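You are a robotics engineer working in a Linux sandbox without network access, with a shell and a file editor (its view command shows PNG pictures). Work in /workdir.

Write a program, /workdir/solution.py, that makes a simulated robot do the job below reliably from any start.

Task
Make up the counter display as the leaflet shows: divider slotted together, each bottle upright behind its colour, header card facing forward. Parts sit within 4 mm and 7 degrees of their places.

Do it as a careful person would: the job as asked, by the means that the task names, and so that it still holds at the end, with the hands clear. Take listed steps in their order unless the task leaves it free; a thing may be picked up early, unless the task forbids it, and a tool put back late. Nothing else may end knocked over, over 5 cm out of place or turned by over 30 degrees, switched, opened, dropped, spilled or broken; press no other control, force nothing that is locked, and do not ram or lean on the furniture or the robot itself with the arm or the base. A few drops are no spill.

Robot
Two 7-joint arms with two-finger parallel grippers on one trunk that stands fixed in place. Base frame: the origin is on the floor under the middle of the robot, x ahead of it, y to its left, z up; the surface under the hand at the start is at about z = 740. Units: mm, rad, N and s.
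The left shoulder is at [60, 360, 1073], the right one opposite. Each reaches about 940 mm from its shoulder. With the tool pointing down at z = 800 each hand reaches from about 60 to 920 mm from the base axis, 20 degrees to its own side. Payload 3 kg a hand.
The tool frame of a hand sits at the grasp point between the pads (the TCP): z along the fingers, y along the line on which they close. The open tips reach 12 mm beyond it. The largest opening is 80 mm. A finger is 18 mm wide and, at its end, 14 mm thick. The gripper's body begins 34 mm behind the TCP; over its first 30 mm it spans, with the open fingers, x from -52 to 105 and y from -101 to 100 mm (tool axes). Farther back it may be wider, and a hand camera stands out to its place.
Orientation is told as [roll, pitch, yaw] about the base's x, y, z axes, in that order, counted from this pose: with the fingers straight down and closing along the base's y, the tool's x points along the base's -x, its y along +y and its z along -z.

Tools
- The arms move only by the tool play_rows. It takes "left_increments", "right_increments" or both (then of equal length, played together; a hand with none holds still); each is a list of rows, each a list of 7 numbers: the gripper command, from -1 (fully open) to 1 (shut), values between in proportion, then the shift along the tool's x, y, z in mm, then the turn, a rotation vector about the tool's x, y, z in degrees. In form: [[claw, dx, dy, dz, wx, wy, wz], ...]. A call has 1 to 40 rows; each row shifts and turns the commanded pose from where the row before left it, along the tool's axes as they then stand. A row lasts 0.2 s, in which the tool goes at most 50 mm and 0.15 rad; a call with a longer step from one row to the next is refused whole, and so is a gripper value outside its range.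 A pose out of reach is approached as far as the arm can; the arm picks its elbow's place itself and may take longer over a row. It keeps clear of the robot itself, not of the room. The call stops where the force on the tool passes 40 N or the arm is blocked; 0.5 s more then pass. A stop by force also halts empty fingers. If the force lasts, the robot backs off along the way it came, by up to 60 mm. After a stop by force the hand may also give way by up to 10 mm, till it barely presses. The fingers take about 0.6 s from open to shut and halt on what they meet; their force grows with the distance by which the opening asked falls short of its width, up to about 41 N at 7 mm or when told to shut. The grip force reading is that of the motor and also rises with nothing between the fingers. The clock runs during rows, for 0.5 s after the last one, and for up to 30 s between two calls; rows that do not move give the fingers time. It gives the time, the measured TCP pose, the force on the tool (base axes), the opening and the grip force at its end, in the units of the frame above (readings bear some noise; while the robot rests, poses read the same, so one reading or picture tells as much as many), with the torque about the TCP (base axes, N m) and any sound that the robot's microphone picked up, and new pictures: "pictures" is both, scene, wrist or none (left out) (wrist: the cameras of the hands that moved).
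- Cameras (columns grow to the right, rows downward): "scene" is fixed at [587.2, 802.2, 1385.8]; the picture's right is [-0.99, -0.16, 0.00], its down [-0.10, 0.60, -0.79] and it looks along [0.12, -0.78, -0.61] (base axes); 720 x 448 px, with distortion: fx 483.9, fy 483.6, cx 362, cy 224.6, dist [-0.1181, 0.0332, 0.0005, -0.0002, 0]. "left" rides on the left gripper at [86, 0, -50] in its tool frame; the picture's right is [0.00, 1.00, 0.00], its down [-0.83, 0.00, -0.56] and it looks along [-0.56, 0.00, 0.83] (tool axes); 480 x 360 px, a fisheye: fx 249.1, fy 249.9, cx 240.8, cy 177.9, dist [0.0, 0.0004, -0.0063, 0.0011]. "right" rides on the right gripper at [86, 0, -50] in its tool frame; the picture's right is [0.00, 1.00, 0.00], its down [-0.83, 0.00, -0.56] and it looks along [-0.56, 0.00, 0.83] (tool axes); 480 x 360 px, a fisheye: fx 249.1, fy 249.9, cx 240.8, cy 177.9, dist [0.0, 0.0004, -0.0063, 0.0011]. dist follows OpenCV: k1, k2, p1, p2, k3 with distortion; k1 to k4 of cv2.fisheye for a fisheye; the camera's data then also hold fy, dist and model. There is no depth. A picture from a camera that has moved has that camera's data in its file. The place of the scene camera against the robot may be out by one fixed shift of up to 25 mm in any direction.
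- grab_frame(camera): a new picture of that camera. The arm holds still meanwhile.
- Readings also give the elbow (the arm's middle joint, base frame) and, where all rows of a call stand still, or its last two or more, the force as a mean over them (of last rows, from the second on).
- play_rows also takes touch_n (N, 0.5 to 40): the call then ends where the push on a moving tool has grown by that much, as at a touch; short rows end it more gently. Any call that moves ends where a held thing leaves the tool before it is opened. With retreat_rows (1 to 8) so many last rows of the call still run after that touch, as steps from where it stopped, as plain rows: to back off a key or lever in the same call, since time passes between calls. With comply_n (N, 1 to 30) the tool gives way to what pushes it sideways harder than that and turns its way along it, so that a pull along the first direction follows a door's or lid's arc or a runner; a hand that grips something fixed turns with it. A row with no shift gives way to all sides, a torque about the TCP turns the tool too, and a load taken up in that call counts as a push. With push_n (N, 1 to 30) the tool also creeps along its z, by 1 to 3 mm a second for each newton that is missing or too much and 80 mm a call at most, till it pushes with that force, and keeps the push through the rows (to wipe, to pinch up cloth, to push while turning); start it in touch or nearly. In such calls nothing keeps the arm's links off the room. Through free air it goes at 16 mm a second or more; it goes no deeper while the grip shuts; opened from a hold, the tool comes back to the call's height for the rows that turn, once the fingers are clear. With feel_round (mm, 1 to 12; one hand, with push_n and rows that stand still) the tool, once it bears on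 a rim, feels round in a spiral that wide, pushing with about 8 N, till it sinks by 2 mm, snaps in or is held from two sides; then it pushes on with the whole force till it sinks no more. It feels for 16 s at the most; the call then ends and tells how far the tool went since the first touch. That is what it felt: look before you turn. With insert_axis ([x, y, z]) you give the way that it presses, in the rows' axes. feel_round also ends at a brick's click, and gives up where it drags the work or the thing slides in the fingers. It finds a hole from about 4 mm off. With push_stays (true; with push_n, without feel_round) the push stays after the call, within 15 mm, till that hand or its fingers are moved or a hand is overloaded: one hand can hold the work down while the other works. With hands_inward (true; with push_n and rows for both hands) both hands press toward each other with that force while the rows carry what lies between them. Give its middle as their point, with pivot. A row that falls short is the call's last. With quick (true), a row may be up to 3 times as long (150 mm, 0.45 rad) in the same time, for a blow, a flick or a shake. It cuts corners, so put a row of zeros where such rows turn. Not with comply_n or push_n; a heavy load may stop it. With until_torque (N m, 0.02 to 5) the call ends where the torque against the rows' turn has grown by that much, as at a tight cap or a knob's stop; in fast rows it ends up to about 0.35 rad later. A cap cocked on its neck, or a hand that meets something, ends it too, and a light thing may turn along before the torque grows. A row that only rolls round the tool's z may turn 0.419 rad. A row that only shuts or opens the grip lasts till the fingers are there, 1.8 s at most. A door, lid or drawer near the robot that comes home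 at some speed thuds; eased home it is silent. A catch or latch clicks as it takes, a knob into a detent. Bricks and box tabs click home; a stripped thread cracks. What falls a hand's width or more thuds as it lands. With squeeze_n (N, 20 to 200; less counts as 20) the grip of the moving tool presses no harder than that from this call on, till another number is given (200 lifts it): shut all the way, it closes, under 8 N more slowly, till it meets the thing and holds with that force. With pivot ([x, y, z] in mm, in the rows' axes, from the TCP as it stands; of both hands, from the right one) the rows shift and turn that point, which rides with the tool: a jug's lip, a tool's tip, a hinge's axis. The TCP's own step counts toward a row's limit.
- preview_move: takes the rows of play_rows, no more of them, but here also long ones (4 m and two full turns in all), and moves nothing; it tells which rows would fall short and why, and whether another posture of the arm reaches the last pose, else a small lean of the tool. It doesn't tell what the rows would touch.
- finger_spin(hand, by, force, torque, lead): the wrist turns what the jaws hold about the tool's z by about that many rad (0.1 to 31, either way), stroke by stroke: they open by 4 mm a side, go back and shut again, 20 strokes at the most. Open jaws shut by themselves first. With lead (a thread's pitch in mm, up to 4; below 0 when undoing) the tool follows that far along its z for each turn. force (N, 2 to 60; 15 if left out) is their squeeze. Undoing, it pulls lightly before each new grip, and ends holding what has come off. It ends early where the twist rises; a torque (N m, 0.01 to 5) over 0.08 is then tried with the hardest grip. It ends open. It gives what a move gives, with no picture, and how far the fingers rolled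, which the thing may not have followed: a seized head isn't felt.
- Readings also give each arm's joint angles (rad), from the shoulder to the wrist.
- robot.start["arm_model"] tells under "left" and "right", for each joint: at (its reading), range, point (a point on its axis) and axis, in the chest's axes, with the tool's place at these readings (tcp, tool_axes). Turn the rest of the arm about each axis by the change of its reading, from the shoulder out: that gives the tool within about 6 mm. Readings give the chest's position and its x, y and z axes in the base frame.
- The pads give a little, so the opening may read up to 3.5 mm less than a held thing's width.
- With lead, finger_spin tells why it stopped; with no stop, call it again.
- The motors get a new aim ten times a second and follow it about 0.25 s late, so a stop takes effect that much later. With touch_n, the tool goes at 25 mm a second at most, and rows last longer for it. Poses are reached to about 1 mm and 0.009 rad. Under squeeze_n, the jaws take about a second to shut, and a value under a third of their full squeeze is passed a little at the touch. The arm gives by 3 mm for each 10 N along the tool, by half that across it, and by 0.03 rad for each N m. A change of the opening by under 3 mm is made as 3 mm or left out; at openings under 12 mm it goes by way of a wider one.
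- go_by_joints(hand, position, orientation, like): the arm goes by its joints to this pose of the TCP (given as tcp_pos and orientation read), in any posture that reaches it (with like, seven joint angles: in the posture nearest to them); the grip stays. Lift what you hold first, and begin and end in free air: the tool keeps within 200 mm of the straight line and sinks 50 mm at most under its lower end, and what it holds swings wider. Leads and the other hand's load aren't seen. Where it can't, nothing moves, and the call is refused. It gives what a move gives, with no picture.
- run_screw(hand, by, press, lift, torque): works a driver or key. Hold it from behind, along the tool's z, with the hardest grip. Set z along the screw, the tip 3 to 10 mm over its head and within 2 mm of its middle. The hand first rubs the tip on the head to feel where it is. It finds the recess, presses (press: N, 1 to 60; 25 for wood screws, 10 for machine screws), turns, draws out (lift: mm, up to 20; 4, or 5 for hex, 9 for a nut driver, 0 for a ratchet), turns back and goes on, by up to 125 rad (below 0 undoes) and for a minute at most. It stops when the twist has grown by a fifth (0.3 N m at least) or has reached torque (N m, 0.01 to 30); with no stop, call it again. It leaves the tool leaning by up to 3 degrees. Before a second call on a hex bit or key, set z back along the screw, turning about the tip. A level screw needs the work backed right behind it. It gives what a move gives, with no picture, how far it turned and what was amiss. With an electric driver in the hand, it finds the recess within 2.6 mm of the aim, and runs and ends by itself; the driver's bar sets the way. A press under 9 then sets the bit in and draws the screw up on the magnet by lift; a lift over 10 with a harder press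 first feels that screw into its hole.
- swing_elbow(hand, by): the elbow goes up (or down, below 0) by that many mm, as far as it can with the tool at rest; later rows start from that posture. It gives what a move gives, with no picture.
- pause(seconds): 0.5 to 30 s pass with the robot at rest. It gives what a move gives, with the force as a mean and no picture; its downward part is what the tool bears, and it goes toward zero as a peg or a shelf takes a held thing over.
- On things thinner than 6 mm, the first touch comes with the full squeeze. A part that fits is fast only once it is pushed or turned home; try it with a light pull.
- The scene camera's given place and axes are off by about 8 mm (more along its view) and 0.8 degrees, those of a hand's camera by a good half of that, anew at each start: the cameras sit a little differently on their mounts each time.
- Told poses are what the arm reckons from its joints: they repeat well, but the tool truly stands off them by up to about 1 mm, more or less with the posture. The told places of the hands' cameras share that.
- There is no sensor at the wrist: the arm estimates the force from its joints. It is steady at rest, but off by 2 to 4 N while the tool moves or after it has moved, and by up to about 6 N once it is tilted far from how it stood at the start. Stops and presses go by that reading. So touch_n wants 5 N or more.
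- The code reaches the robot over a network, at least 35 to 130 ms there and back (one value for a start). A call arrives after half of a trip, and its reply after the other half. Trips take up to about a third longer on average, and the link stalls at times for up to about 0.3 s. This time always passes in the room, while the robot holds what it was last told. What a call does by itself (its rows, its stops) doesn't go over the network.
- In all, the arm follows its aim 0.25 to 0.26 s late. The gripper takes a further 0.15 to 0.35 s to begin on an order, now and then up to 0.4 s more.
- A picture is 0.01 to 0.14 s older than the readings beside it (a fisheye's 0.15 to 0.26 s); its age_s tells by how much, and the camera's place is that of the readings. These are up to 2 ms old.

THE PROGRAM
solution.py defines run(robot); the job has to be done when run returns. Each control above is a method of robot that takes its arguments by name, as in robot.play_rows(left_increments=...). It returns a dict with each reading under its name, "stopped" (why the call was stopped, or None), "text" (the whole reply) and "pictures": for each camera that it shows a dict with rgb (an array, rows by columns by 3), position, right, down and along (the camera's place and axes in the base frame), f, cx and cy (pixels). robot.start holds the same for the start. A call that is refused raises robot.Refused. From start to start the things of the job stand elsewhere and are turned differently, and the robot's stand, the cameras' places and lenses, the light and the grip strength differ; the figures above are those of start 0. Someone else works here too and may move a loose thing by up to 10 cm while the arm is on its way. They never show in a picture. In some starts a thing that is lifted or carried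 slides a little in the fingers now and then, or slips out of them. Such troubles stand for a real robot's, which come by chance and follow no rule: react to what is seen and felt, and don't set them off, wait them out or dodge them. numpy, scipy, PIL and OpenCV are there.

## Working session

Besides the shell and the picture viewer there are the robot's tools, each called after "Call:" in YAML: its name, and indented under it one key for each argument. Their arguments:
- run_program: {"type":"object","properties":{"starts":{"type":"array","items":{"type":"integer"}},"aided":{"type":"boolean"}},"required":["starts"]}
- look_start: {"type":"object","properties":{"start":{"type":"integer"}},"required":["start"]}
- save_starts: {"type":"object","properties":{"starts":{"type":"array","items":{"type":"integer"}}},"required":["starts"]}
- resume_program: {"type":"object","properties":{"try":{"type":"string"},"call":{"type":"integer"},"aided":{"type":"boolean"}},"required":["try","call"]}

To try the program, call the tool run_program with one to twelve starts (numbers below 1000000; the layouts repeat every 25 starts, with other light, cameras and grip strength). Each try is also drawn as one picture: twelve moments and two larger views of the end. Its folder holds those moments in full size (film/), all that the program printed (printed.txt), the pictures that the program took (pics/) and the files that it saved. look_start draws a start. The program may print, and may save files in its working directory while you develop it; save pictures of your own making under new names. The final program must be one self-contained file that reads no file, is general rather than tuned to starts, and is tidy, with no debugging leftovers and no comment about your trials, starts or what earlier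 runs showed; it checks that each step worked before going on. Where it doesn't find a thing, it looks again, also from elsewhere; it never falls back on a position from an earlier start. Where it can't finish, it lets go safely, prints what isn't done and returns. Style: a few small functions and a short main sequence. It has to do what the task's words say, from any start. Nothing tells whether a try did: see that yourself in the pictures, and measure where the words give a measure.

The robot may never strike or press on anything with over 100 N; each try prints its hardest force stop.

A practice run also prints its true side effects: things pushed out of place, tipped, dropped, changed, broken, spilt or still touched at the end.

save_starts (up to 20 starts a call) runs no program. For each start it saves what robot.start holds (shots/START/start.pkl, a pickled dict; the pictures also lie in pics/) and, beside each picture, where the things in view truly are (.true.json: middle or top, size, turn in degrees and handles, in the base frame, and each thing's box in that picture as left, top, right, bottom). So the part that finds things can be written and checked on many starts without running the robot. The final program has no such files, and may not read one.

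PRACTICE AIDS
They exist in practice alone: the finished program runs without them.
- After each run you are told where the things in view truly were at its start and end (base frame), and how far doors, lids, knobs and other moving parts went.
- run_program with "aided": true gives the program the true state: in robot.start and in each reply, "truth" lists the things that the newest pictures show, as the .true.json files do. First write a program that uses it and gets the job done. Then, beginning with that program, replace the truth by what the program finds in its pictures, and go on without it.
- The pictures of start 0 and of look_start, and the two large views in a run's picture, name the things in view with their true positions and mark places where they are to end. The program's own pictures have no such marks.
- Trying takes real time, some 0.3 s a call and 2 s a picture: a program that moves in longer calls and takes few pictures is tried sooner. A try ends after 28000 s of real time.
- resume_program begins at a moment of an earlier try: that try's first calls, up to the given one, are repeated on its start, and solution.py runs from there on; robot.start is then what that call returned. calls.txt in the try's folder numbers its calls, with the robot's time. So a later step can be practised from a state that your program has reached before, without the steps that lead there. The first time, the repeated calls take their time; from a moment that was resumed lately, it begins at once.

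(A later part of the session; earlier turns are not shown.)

```bash
cd /workdir; ls; wc -l src/*; cat lg; cat build.py; cat ed.py
```

```text
ba0.py
bots.pkl
build.py
cal10.pkl
cal4.npy
cards.pkl
core.py
dev.py
e1.py
e10.py
e2.py
e3.py
e4.py
e5.py
e6.py
e7.py
e8.py
e9.py
ed.py
ex1.py
ex2.py
ex3.py
ex4.py
ex5.py
ex6.py
f1.py
f2.py
fallen.pkl
far.pkl
far1.pkl
far2.pkl
far3.pkl
far4.pkl
harness.txt
lg
lib0.py
lib1.py
lyv.pkl
mk.py
mk2.py
mk3.py
mk4.py
mk5.py
mont.py
o0.txt
o1.txt
pics
rect.py
replay.py
rp.py
runs
shots
solution.py
src
src_020
src_025
src_026
src_031
src_036
src_040
src_042pre
st7.pkl
st_022_start7_680.pkl
st_031_start21_227.pkl
st_031_start9_211.pkl
st_041_start28_326.pkl
st_041_start30_622.pkl
st_041_start30_836.pkl
stands.pkl
start0
state.py
summ.py
sv
sv.py
sv2.pkl
t1.py
t10.py
t11.py
t12.py
t13.py
t14.py
t15.py
t16.py
t17.py
t18.py
t19.py
t2.py
t20.py
t21.py
t22.py
t23.py
t24.py
t25.py
t26.py
t27.py
t3.py
t30.py
t31.py
t32.py
t33.py
t34.py
t35.py
t36.py
t37.py
t38.py
t39.py
t4.py
t40.py
t41.py
t42.py
t43.py
t44.py
t45.py
t46.py
t47.py
t48.py
t49.py
t5.py
t50.py
t51.py
t52.py
t53.py
t54.py
t55.py
t56.py
t57.py
t6.py
t7.py
t8.py
t9.py
t_a.py
t_b.py
t_c.py
tr.py
v
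x1.txt
x2.txt
x3.txt
x4.txt
x5.txt
x6.txt
xc.txt
xd.txt
xs.txt
  153 src/p1_geom.py
   95 src/p2_shapes.py
  257 src/p3_vision.py
  185 src/p4_arm.py
  258 src/p5_plan.py
  303 src/p6_find.py
  622 src/p7_job.py
 1873 total
#!/bin/bash
# lg run from to [all]
f=$(ls -d /workdir/runs/$1* | head -1)/log.txt
awk -v a=${2:-0} -v b=${3:-9999} '$1+0>=a && $1+0<=b' $f | if [ -n "$4" ]; then cat; else grep -v -e '^[0-9]*   [lr] .* $' -e 'snap$' -e 'changed by as much'; fi | sed -e 's/stopped in row \([0-9]*\) ([a-z ]*): the force on the tool changed.*/TOUCH \1/' | cut -c1-${W:-170}
import sys,glob,os
src=''.join(open(f).read() for f in sorted(glob.glob('/workdir/src/p*.py')))
rp=(f'/workdir/runs/{sys.argv[1]}/rec.pkl',int(sys.argv[2])) if len(sys.argv)>2 else None
extra=open(os.environ['X']).read() if 'X' in os.environ else ''
open('/workdir/solution.py','w').write(src+open('/workdir/harness.txt').read()+f'_REPLAY = {rp!r}\n'+extra)
compile(open('/workdir/solution.py').read(),'s','exec')
def sub(f,a,b,cnt=1):
    f='/workdir/src/'+f; s=open(f).read(); assert a in s,(f,a); open(f,'w').write(s.replace(a,b,cnt))
def cut(f,a,b,new):
    f='/workdir/src/'+f; s=open(f).read(); i=s.index(a); j=s.index(b,i) if b else len(s); open(f,'w').write(s[:i]+new+s[j:])
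P1,P2,P3,P4,P5,P6,P7='p1_geom.py p2_shapes.py p3_vision.py p4_arm.py p5_plan.py p6_find.py p7_job.py'.split()
```

```bash
cd /workdir; cat src/p1_geom.py src/p2*.py src/p3*.py
```

```text
"""Makes up the counter display: divider, bottles behind their colours, header card.

Lengths are in mm and angles in degrees. Poses are 4 x 4 matrices. A hand's frame sits at its TCP
with z up along the wrist, y along the closing line and the camera on its -x side. A thing's frame
sits at the middle of its underside, with x along its length and its front toward -y.
"""
import contextlib
import itertools

import cv2
import numpy as np
from scipy.ndimage import maximum_filter1d, minimum_filter1d, uniform_filter1d
from scipy.optimize import least_squares
from scipy.spatial import KDTree
from scipy.spatial.transform import Rotation

TABLE = 740.0
X, Y, Z, ROLL, PITCH, YAW = range(6)
ON_TABLE = (X, Y, YAW)


# ---------------------------------------------------------------- geometry

def pose(x=0.0, y=0.0, z=0.0, roll=0.0, pitch=0.0, yaw=0.0):
    matrix = np.eye(4)
    matrix[:3, :3] = Rotation.from_euler('xyz', [roll, pitch, yaw], degrees=True).as_matrix()
    matrix[:3, 3] = x, y, z
    return matrix


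def numbers(matrix):
    """The arguments of pose() that give this matrix."""
    return np.r_[matrix[:3, 3], Rotation.from_matrix(matrix[:3, :3]).as_euler('xyz', degrees=True)]


def inverse(matrix):
    return np.linalg.inv(matrix)


def apply(matrix, points):
    return np.asarray(points, float) @ matrix[:3, :3].T + matrix[:3, 3]


def wrap(angle):
    return (angle + 180) % 360 - 180


def heading(matrix):
    """How far a pose, or each of several, is turned about the vertical, apart from its lean."""
    return np.degrees(np.arctan2(matrix[..., 1, 0] - matrix[..., 0, 1], matrix[..., 0, 0] + matrix[..., 1, 1]))


def is_upright(matrix):
    return matrix[2, 2] > 0.998


def apart(first, second):
    return np.linalg.norm((first - second)[:3, 3])


def at_height(matrix, height):
    return pose(z=height - matrix[2, 3]) @ matrix


def grid(*axes):
    return np.stack(np.meshgrid(*axes, indexing='ij'), -1).reshape(-1, len(axes)).astype(float)


def ring(radius, height, count=12):
    angles = np.arange(count) * 2 * np.pi / count
    return np.c_[radius * np.cos(angles), radius * np.sin(angles), np.full(count, height)]


class Blocks:
    """A rigid shape made of blocks, each given as (x0, x1, y0, y1, z0, z1)."""

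    def __init__(self, *blocks):
        limits = np.array(blocks, float).reshape(-1, 3, 2)
        self.low, self.high = limits.min(2), limits.max(2)
        self.points, self.tangents = self._edges()
        self.half_length = self.high[:, 0].max()

    def _edges(self, spacing=2.5):
        points, tangents = [], []
        for low, high, axis in ((*block, axis) for block in zip(self.low, self.high) for axis in range(3)):
            count = max(int((high[axis] - low[axis]) / spacing), 3)
            along = low[axis] + (np.arange(count) + 0.5) * (high[axis] - low[axis]) / count
            across = [k for k in range(3) if k != axis]
            nudges = np.insert(grid([-0.1, 0.1], [-0.1, 0.1]), axis, 0, 1)
            for corner in grid(*zip(low[across], high[across])):
                line = np.insert(np.tile(corner, (count, 1)), axis, along, 1)
                is_crease = sum(self.depth(line + nudge) > 0 for nudge in nudges) % 2 == 1
                points.append(line[is_crease])
                tangents.append(np.tile(np.eye(3)[axis], (is_crease.sum(), 1)))
        return np.concatenate(points), np.concatenate(tangents)

    def depth(self, points):
        """How far each point lies inside the shape (below 0: outside)."""
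        return np.minimum(points[..., None, :] - self.low, self.high - points[..., None, :]).min(-1).max(-1)

    def hides(self, eye, points, margin=-0.1):
        rays = (points - eye)[:, None, :] + 1e-9
        first, second = (self.low - margin - eye) / rays, (self.high + margin - eye) / rays
        enter, leave = np.minimum(first, second).max(2), np.maximum(first, second).min(2)
        return ((enter < leave) & (enter < 1) & (leave > 0)).any(1)

    def outline(self, eye):
        seen = ~self.hides(eye, self.points)
        return self.points[seen], self.tangents[seen]


class Lathe:
    """A round shape given by its profile of (radius, height) and the circles that show on it."""

    def __init__(self, profile, circles):
        self.profile = np.array(profile, float)
        self.circles = circles
        self.points = np.concatenate([ring(radius, height, 8) for radius, height in self.profile])

    def hides(self, eye, points, margin=-0.3):
        heights = np.arange(0.5, self.profile[-1, 1], 1.5)
        radii = np.interp(heights, self.profile[:, 1], self.profile[:, 0]) + margin
        rays = points - eye
        share = (heights - eye[2]) / (rays[:, 2:] + 1e-9)
        off_axis = np.hypot(eye[0] + share * rays[:, :1], eye[1] + share * rays[:, 1:2])
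        return ((off_axis < radii) & (share > 0) & (share < 1)).any(1)

    def outline(self, eye):
        points, tangents = [], []
        bearing, distance = np.arctan2(eye[1], eye[0]), np.hypot(eye[0], eye[1])
        for (r0, z0), (r1, z1) in zip(self.profile, self.profile[1:]):
            share = np.arange(1, z1 - z0 - 0.5, 1.5)[:, None] / max(z1 - z0, 1)
            cosine = (r0 + (r1 - r0) / max(z1 - z0, 1) * (eye[2] - z0)) / distance
            for side in (-1, 1) if abs(cosine) < 1 else ():
                angle = bearing + side * np.arccos(cosine)
                foot, top = (np.array([r * np.cos(angle), r * np.sin(angle), z]) for r, z in ((r0, z0), (r1, z1)))
                points.append(foot + share * (top - foot))
                tangents.append(np.tile((top - foot) / np.linalg.norm(top - foot), (len(share), 1)))
        for index, (radius, height) in enumerate(self.profile[:-1]):
            circle = ring(radius, height, int(4 * radius))
            outward, above = circle[:, :2] @ eye[:2] / radius - radius, eye[2] - height
            (r0, z0), (r1, z1) = self.profile[index - 1] if index else (0, 0), self.profile[index + 1]
            is_rim = ((height - z0) * outward > (radius - r0) * above) != ((z1 - height) * outward > (r1 - radius) * above)
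            points.append(circle[is_rim & (height > 70)])
            tangents.append(np.cross([0, 0, 1 / radius], points[-1]))
        for radius, height in self.circles:
            points.append(ring(radius, height, int(4 * radius)))
            tangents.append(np.cross([0, 0, 1 / radius], points[-1]))
        points, tangents = np.concatenate(points), np.concatenate(tangents)
        seen = ~self.hides(eye, points)
        return points[seen], tangents[seen]


# ---------------------------------------------------------------- the things and the hand

BOX = Blocks((-92.5, 92.5, -50.5, 50.5, 0, 4), (-92.5, 92.5, -50.5, -47.5, 0, 50), (-92.5, 92.5, 40.5, 43.5, 0, 50),
             (-92.5, -89.5, -50.5, 50.5, 0, 50), (89.5, 92.5, -50.5, 50.5, 0, 50), (-89.5, 89.5, 47.5, 50.5, 0, 62))
FLOOR, RIM, MIDLINE, PITCH_OF_CELLS, POCKET = 4.0, 50.0, -3.5, 45.3, 45.5
COLUMNS = PITCH_OF_CELLS * np.array([-1.5, -0.5, 0.5, 1.5])
ROWS = MIDLINE + 22.75, MIDLINE - 22.75

SLOTS = -110, -55, 0, 55, 110
STAND = Blocks((-30, 30, -130, 130, 0, 8),
               *((-30, 30, y + side * 1.8, y + side * 9.5, 8, 24) for y in SLOTS for side in (-1, 1)))
SHORT = Blocks((-43, 43, -1.5, 1.5, 29, 58), (-43, -2, -1.5, 1.5, 0, 58), (2, 43, -1.5, 1.5, 0, 58))
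LONG = Blocks((-88.5, 88.5, -1.5, 1.5, 0, 29),
              *((x0, x1, -1.5, 1.5, 0, 58) for x0, x1 in ((-88.5, -47.3), (-43.3, -2), (2, 43.3), (47.3, 88.5))))
HEADER = Blocks((-88.5, 88.5, -1.5, 1.5, 0, 170))
BOTTLE = Lathe([(18, 0), (20, 3), (20, 71), (18.5, 77), (14.4, 81.5), (14.4, 97), (5.8, 97.1), (2.3, 114)],
               [(19.5, 2.5), (20.2, 20.7), (20.2, 56.7), (14.4, 97), (5.8, 97.2), (2.3, 114)])
COLOURS = 'pink', 'white', 'orange', 'blue'
BOTTLE_COLOURS = *COLOURS, 'purple'

# Where each part stands in the stand, where it belongs in the box, and where the hand holds it.
# Cards are held deep between the fingers, so that they aren't lost if they slide.
CARDS = {'short strip 1': SHORT, 'short strip 2': SHORT, 'short strip 3': SHORT, 'long strip': LONG, 'header': HEADER}
PLACES = {'long strip': pose(0, MIDLINE, FLOOR), 'header': pose(0, POCKET, FLOOR),
          'short strip 1': pose(0, MIDLINE, FLOOR, yaw=90),
          'short strip 2': pose(-PITCH_OF_CELLS, MIDLINE, FLOOR, yaw=90),
          'short strip 3': pose(PITCH_OF_CELLS, MIDLINE, FLOOR, yaw=90)}
GRIPS = {SHORT: pose(21, 0, 32), LONG: pose(56, 0, 32), HEADER: pose(-40, 0, 143), BOTTLE: pose(0, 0, 93.5)}
NOZZLE_GRIP = pose(0, 0, 110)

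# A bottle on its side and a strip laid flat, in a frame on the table under their middle.
LYING, FLAT = pose(-57, 0, 20, pitch=90), pose(0, 29, 1.5, roll=90)

# The header stands too close behind the long strip for the hand. Slid aside, it rests with one corner on the table.
HEADER_ASIDE = pose(-30, SLOTS[4], 8, pitch=-3.3) @ pose(-50)

# The room that a hand needs on its way down, and the room that the box needs while it is slid.
HAND_ROOM = Blocks((-32, 32, -112, 112, 31, 400), (-44, 44, -112, 112, 42, 400), (0, 63, -34, 34, 42, 400),
                   (-116, 0, -31, 31, 30, 400), (-19, 19, -48, 48, -14, 400))
BOX_ROOM = Blocks((-104, 104, -62, 62, -200, 400))

# The room that a load needs on its way, also if it slides between the fingers and a card swings down.
LOAD_ROOMS = {SHORT: Blocks((-75, 75, -18, 18, -62, 70)), LONG: Blocks((-115, 125, -18, 18, -136, 70)),
              HEADER: Blocks((-175, 130, -18, 18, -69, 180)), BOTTLE: Blocks((-44, 44, -34, 34, -20, 120))}


def hand_in_view(gap):
    """What a hand's own camera sees of it at this opening: the palm and the fingers."""
    half = gap / 2
    fingers = [(-width, width, side * half, side * (half + thick), low, high) for side in (-1, 1)
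               for width, thick, low, high in ((10, 16, -12, 8), (11, 22, 8, 16), (12, 30, 16, 34))]
    return Blocks((-20, 20, -101, 101, 34, 105), *fingers)


def border(half_length, half_width, height):
    return np.r_[grid(np.arange(-half_length, half_length + 1, 8), [-half_width, half_width], [height]),
                 grid([-half_length, half_length], np.arange(-half_width, half_width + 1, 8), [height])]


# Colour patterns: (colour, weight, points at one height). A point is 'clear' if any view shows the table through it.
BOX_PATTERN = [*(('yellow', 0.5, grid(np.arange(-84, 85, 8), np.arange(-42, 43, 7), [z])) for z in (5, 45)),
               *(('yellow', -0.5, border(104, 62, z)) for z in (5, 45))]
STAND_PATTERN = [('brown', 0.25, grid(np.arange(-24, 25, 8), np.arange(-124, 101, 8), [5])),
                 ('clear', 0.25, border(46, 146, 0)), ('brown', -0.15, border(42, 142, 5)),
                 ('brown', 0.1, grid(np.arange(-36, 37, 8), SLOTS[:3], [55])),
                 ('brown', -0.25, grid(np.arange(-36, 37, 8), SLOTS[:3], [130])),
                 ('brown', 0.08, grid(np.arange(-80, 81, 8), SLOTS[3:4], [55])),
                 ('yellow', 0.25, grid(np.arange(-80, 81, 8), SLOTS[4:], [75])),
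                 ('white', 0.08, grid(np.arange(-80, 81, 8), SLOTS[4:], [160]))]


def standing_pattern(colour):
    return [(colour, 0.5, ring(13, 66)), (colour, 0.4, ring(9, 88)), ('white', 0.1, ring(2, 104)),
            ('table', -0.5, ring(10, 6)), ('clear', -0.3, ring(7, 76)), (colour, -0.3, ring(30, 66, 24)),
            ('clear', 0.2, ring(32, 0, 24)), ('clear', 0.4, ring(30, 66, 24))]


def lying_pattern(colour):
    def stripe(start, end):
        return grid(np.arange(start, end, 5), [-7, 0, 7], [26])

    def sides(margin):
        heights = np.r_[3, 9, 15, np.arange(33, 115 if margin > 0 else 97, 4)]
        radii = np.interp(heights, *BOTTLE.profile.T[::-1]) + margin
        return np.c_[np.tile(heights - 57, 2), np.r_[radii, -radii], np.full(2 * len(heights), 20)]

    around = np.r_[sides(7), grid([-67], np.arange(-16, 17, 4), [20])]
    return [(colour, 0.25, stripe(-52, -41)), ('white', 0.2, stripe(-22, -6)), (colour, 0.5, stripe(6, 37)),
            ('table', -0.6, sides(-4)), ('clear', -0.2, sides(-9)), (colour, -0.3, around), ('clear', 0.55, around)]


def flat_pattern(strip):
    return [('brown', 0.5, grid(np.arange(6 - strip.half_length, strip.half_length - 5, 6), np.arange(-24, 25, 6), [3])),
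            ('clear', 0.3, border(strip.half_length + 10, 39, 0)), ('brown', -0.3, border(strip.half_length + 10, 39, 0))]

# ---------------------------------------------------------------- seeing

TABLE_GREEN = 0.893, 1.161, 0.949
HUES = {'table': (-0.095, 0.02), 'white': (0.0, 0.015), 'brown': (0.085, 0.13), 'orange': (0.10, 0.235),
        'pink': (0.13, 0.02), 'purple': (0.10, -0.11), 'blue': (-0.13, -0.18)}


def hue_of(rgb):
    red, green, blue = np.moveaxis(rgb, -1, 0)
    return np.stack([red - green, (red + green) / 2 - blue], -1) / (red + green + blue + 20)[..., None]


def white_balance(rgb):
    """The gains that take a camera's colour cast out of its pictures, going by the green of the table."""
    pixels = cv2.GaussianBlur(np.float32(rgb), (0, 0), 1.5).reshape(-1, 3)
    redness, yellowness = hue_of(pixels).T
    green = pixels[(redness < -0.03) & (yellowness > -0.06) & (pixels[:, 1] > 0.7 * np.median(pixels[:, 1]))]
    return np.float32(TABLE_GREEN / np.median(green / green.mean(1, keepdims=True), axis=0))


class View:
    """A picture of a hand's fisheye camera, with the camera's corrected pose and colours."""

    def __init__(self, picture, mount, gains, blockers):
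        self.lens = picture
        self.told = np.eye(4)
        self.told[:3] = np.transpose([picture[key] for key in ('right', 'down', 'along', 'position')])
        self.camera = self.told @ mount
        self.blockers = blockers
        self.rgb = picture['rgb'] * gains
        self.smooth = cv2.GaussianBlur(self.rgb, (0, 0), 0.6)
        hues = hue_of(self.smooth)
        self.warmth = np.tanh((hues @ np.float32([1.5, 1]) - 0.04) / 0.2)
        nearest = np.linalg.norm(hues[:, :, None] - np.float32(list(HUES.values())), axis=3).argmin(2)
        self.masks = {name: np.float32(nearest == index) for index, name in enumerate(HUES)}
        self.masks['white'] *= self.smooth.mean(2) > 0.75 * np.median(self.smooth)
        self.masks['yellow'], self.masks['orange'] = self.masks['orange'], self.masks['orange'] + self.masks['brown']
        self.unexplained = np.ones_like(self.warmth)

    def project(self, points, camera=None):
        x, y, z = apply(inverse(self.camera if camera is None else camera), points).T
        radius = np.hypot(x, y) + 1e-9
        angle = np.arctan2(radius, z)
        scale = angle * np.polyval([*self.lens['dist'][::-1], 1], np.minimum(angle, 1.3) ** 2) / radius
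        return np.c_[self.lens['cx'] + self.lens['f'] * x * scale, self.lens['cy'] + self.lens['fy'] * y * scale]

    def sees(self, points, blockers=()):
        pixels = self.project(points)
        rows, columns = self.rgb.shape[:2]
        seen = ((pixels > 4) & (pixels < (columns - 5, rows - 5))).all(1)
        seen &= np.linalg.norm(pixels - (columns / 2, rows / 2), axis=1) < 0.53 * columns
        for shape, place in (*self.blockers, *blockers):
            local = inverse(place)
            seen[seen] = ~shape.hides(apply(local, self.camera[:3, 3]), apply(local, points[seen]), 0.7)
        return seen

    def share(self, colour, points):
        """How many of these points, of those in the picture, show this colour (0 to 1)."""
        points = points[self.sees(points)]
        return float(sample(self.masks[colour], self.project(points)[None]).mean()) if len(points) else 0.0

    def erase(self, shape, place):
        """Leaves a thing that has been found out of later searches, so that it isn't taken for another."""
        hull = cv2.convexHull(np.int32(self.project(apply(place, shape.points)).clip(-999, 999)))
        cv2.fillConvexPoly(self.unexplained, hull, 0)
        cv2.polylines(self.unexplained, [hull], True, 0, 5)

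    def outline(self, shape, place, blockers=()):
        """The points of the shape's edges that this view shows and their directions, in the shape's frame."""
        points, tangents = shape.outline(apply(inverse(place), self.camera[:3, 3]))
        seen = self.sees(apply(place, points), blockers)
        return points[seen], tangents[seen]


def sample(image, pixels):
    pixels = pixels.astype(np.float32)
    return cv2.remap(image, pixels[..., 0], pixels[..., 1], cv2.INTER_LINEAR, borderMode=cv2.BORDER_REPLICATE)


def silhouette(view, shape, place, points, tangents):
    """Those edge points that have the shape on one side only, directed so that it is always the same side."""
    eye = apply(inverse(place), view.camera[:3, 3])
    side = np.cross(tangents, points - eye)
    side *= 0.5 / (np.linalg.norm(side, axis=1, keepdims=True) + 1e-9)
    left, right = (shape.hides(eye, eye + 9 * (points + sign * side - eye)) for sign in (1, -1))
    return points[left != right], (tangents * np.where(left, -1, 1)[:, None])[left != right]


def edge_profiles(view, shape, place, free, blockers, width, by_colour):
    """Edge strength across each visible edge point, how far each free number moves it across, and its direction.

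    With by_colour, only the border between a yellow or brown shape and its background counts.
    """
    points, tangents = view.outline(shape, place, blockers)
    if by_colour:
        points, tangents = silhouette(view, shape, place, points, tangents)
    if len(points) < 12:
        return None
    pixels = view.project(apply(place, points))
    along = view.project(apply(place, points + tangents)) - pixels
    normals = along[:, ::-1] * (1, -1) / (np.linalg.norm(along, axis=1, keepdims=True) + 1e-9)
    nudges = [view.project(apply(shifted(place, [axis], 0.1), points)) for axis in free]
    slopes = np.transpose([((nudged - pixels) * normals).sum(1) / 0.1 for nudged in nudges])
    across = pixels[:, None] + np.arange(-width - 0.5, width + 0.6, 0.25)[:, None] * normals[:, None]
    if by_colour:
        warmth = sample(view.warmth, across)
        contrast = np.maximum(warmth[:, :-4] - warmth[:, 4:], 0)
    else:
        colours = sample(view.smooth, across)
        change = uniform_filter1d(colours[:, 4:] - colours[:, :-4], 3, axis=0)
        contrast = np.linalg.norm(change, axis=2) / (np.linalg.norm(colours[:, 2:-2], axis=2) + 40)
    return contrast / (contrast + 0.1), slopes, tangents


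def shifted(place, axes, amounts):
    change = np.zeros(6)
    change[list(axes)] = amounts
    return place @ pose(*change)


def search_edges(view, shape, place, spans, blockers=(), by_colour=False):
    """The pose within the spans (a dict by axis) at which the shape's edges lie best on those of the picture."""
    width = 30
    found = edge_profiles(view, shape, place, spans, blockers, width, by_colour)
    if found is None:
        return place
    strength, slopes, _ = (each[::1 + len(found[0]) // 250] for each in found)
    strength = strength - uniform_filter1d(strength, 29, axis=1)
    limits = np.array(list(spans.values()), float)
    steps = np.maximum(1 / (np.percentile(np.abs(slopes), 80, axis=0) + 1e-6), limits / 14)
    trials = grid(*(np.arange(-count, count + 1) for count in limits // steps)) * steps
    columns = np.clip(np.rint((trials @ slopes.T + width) * 4).astype(int), 0, 8 * width)
    return shifted(place, spans, trials[strength[np.arange(len(slopes)), columns].sum(1).argmax()])


def fit(view, shape, place, free, blockers=(), by_colour=False):
    """Fits the free numbers of the pose to the picture. Gives the pose and the share of edges that match."""
    for tolerance in (8, 6, 4, 2, 1) if by_colour else (1.2, 0.9, 0.7, 0.5, 0.5):
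        width = int(2 + 2 * tolerance)
        found = edge_profiles(view, shape, place, free, blockers, width, by_colour)
        if found is None:
            return place, 0.0
        strength, slopes, _ = found
        offsets = np.arange(1 - 4 * width, 4 * width) / 4
        before, here, after = strength[:, :-2], strength[:, 1:-1], strength[:, 2:]
        appeal = here * (here >= before) * (here > after) * np.exp(-0.5 * (offsets / (2 * tolerance)) ** 2)
        best = np.arange(len(here)), appeal.argmax(1)
        error = offsets[best[1]] + ((after - before) / (8 * (2 * here - before - after) + 1e-9))[best].clip(-0.2, 0.2)
        weighted = slopes.T * appeal[best] / (1 + (error / tolerance) ** 2)
        place = shifted(place, free, np.linalg.solve(weighted @ slopes + 0.02 * np.eye(len(free)), weighted @ error))
    return place, float(np.mean((np.abs(error) < 0.9) & (appeal[best] > 0.15)))


def best(results):
    """Of several (pose, quality) pairs, the one of the highest quality."""
    return max(results, key=lambda result: result[1])


def agreement(view, shape, place, blockers):
    """How well the picture bears out a yellow or brown thing at this pose, along its worse direction (0 to 1)."""
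    shares = []
    for by_colour in (False, True):
        found = edge_profiles(view, shape, place, [X], blockers, 4, by_colour)
        if found is None:
            return 0.0
        strength, _, tangents = found
        near, far = strength[:, 11:22].max(1), strength.max(1) * 0.8 if by_colour else strength[:, [10, 22]].mean(1)
        matched = near > np.maximum(far, 0.2)
        shares.append(min((matched[along].sum() + 2) / (along.sum() + 4) for along in np.abs(tangents.T[:2]) > 0.9))
    return float(np.mean(shares))


def calibrate(sightings, box):
    """The camera's mounting error and the box's pose that best explain the sightings, and the mean misfit in pixels.

    A sighting is a view, points of the box and the pixels at which that view shows them.
    """
    def misfit(guess):
        mount, place = pose(*guess[:6]), pose(*guess[6:8], TABLE, yaw=guess[8])
        errors = [view.project(apply(place, points), view.told @ mount) - pixels for view, points, pixels in sightings]
        return np.r_[np.concatenate(errors).ravel(), guess[:3] * 0.4, guess[3:6] * 4]

    result = least_squares(misfit, np.r_[np.zeros(6), numbers(box)[[X, Y, YAW]]], loss='cauchy', f_scale=0.5)
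    return pose(*result.x[:6]), pose(*result.x[6:8], TABLE, yaw=result.x[8]), float(np.abs(result.fun).mean())


class Plan:
    """The colours that the views show over a patch of the table, as maps by colour and height."""

    def __init__(self, views, low, high, step):
        self.views, self.step = views, step
        self.xs, self.ys = (np.arange(a, b, step) for a, b in zip(low, high))
        self.pixels, self.voices, self.maps = {}, {}, {}

    def layer(self, colour, height):
        if height not in self.pixels:
            points = grid(self.xs, self.ys, [TABLE + height])
            self.pixels[height] = [view.project(points).reshape(len(self.xs), -1, 2) for view in self.views]
            self.voices[height] = np.array([sample(view.unexplained, pixels) * view.sees(points).reshape(len(self.xs), -1)
                                            for view, pixels in zip(self.views, self.pixels[height])])
        if (colour, height) not in self.maps:
            voices = self.voices[height]
            votes = voices * [sample(view.masks['table' if colour == 'clear' else colour], pixels)
                              for view, pixels in zip(self.views, self.pixels[height])]
            self.maps[colour, height] = (np.maximum(votes.max(0), 0.7 - voices.sum(0)) if colour == 'clear' else
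                                         votes.sum(0) / np.maximum(voices.sum(0), min(len(self.views), 1.5)))
        return self.maps[colour, height]

    def scores(self, pattern, yaw):
        """How well the pattern, a list of (colour, weight, points at one height), fits at each place."""
        total = 0
        for colour, weight, points in pattern:
            cells = np.rint(apply(pose(yaw=yaw), points)[:, :2] / self.step).astype(int)
            half = np.abs(cells).max()
            kernel = np.zeros((2 * half + 1, 2 * half + 1), np.float32)
            np.add.at(kernel, tuple((cells + half).T), weight / len(cells))
            total += cv2.filter2D(self.layer(colour, points[0, 2]), -1, kernel, borderType=cv2.BORDER_CONSTANT)
        margin = int(30 / self.step)
        return np.pad(total[margin:-margin, margin:-margin], margin)

    def best(self, pattern, yaws):
        """The pose on the table at which the pattern fits best, and its score."""
        scores = np.array([self.scores(pattern, yaw) for yaw in yaws])
        turn, row, column = np.unravel_index(scores.argmax(), scores.shape)
        return pose(self.xs[row], self.ys[column], TABLE, yaw=yaws[turn]), float(scores.max())

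    def around(self, points, radius):
        return KDTree(points[:, :2]).query(grid(self.xs, self.ys))[0].reshape(len(self.xs), -1) < radius

    def bottles(self, yaws, misses):
        """The bottles on the patch that stand or lie at these yaws, as (colour, pose), the clearest first.

        Poses at which a closer look has found none count less.
        """
        kinds = [(colour, standing_pattern(colour), 0, pose()) for colour in BOTTLE_COLOURS]
        kinds += [(colour, lying_pattern(colour), yaw, LYING) for colour in BOTTLE_COLOURS for yaw in yaws]
        scores, found = np.array([self.scores(pattern, yaw) for _, pattern, yaw, _ in kinds]), []
        standing, lying = np.split(scores, [len(BOTTLE_COLOURS)])
        standing += np.where(standing > 1.08, 0.15, -0.15)
        for miss in misses:
            (standing if is_upright(miss) else lying)[:, self.around(apply(miss, [(0, 0, 57)]), 30)] -= 0.2
        while scores.max() > 1:
            kind, row, column = np.unravel_index(scores.argmax(), scores.shape)
            colour, _, yaw, posture = kinds[kind]
            place = pose(self.xs[row], self.ys[column], TABLE, yaw=yaw) @ posture
            log('  seen', colour, apply(place, (0, 0, 57))[:2], yaw if posture is LYING else '', float(scores.max()))  #D
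            found.append((colour, place))
            scores[:, self.around(apply(place, grid([0], [0], [15, 57, 90])), 38)] = 0
        return found

    def fixtures(self):
        """Points on the large things that hide the table in every view, such as the leaflet, which leans back."""
        hidden = cv2.medianBlur(np.uint8(self.layer('clear', 0) < 0.5), 7)
        hidden = cv2.morphologyEx(hidden, cv2.MORPH_OPEN, np.ones((55 // self.step, 115 // self.step), np.uint8))
        depth = (hidden * np.cumsum(hidden, 0) * self.step).ravel()
        return np.c_[grid(self.xs, self.ys), TABLE + 10 + 1.6 * depth][(depth > 0) & (depth < 160)][::3]
```

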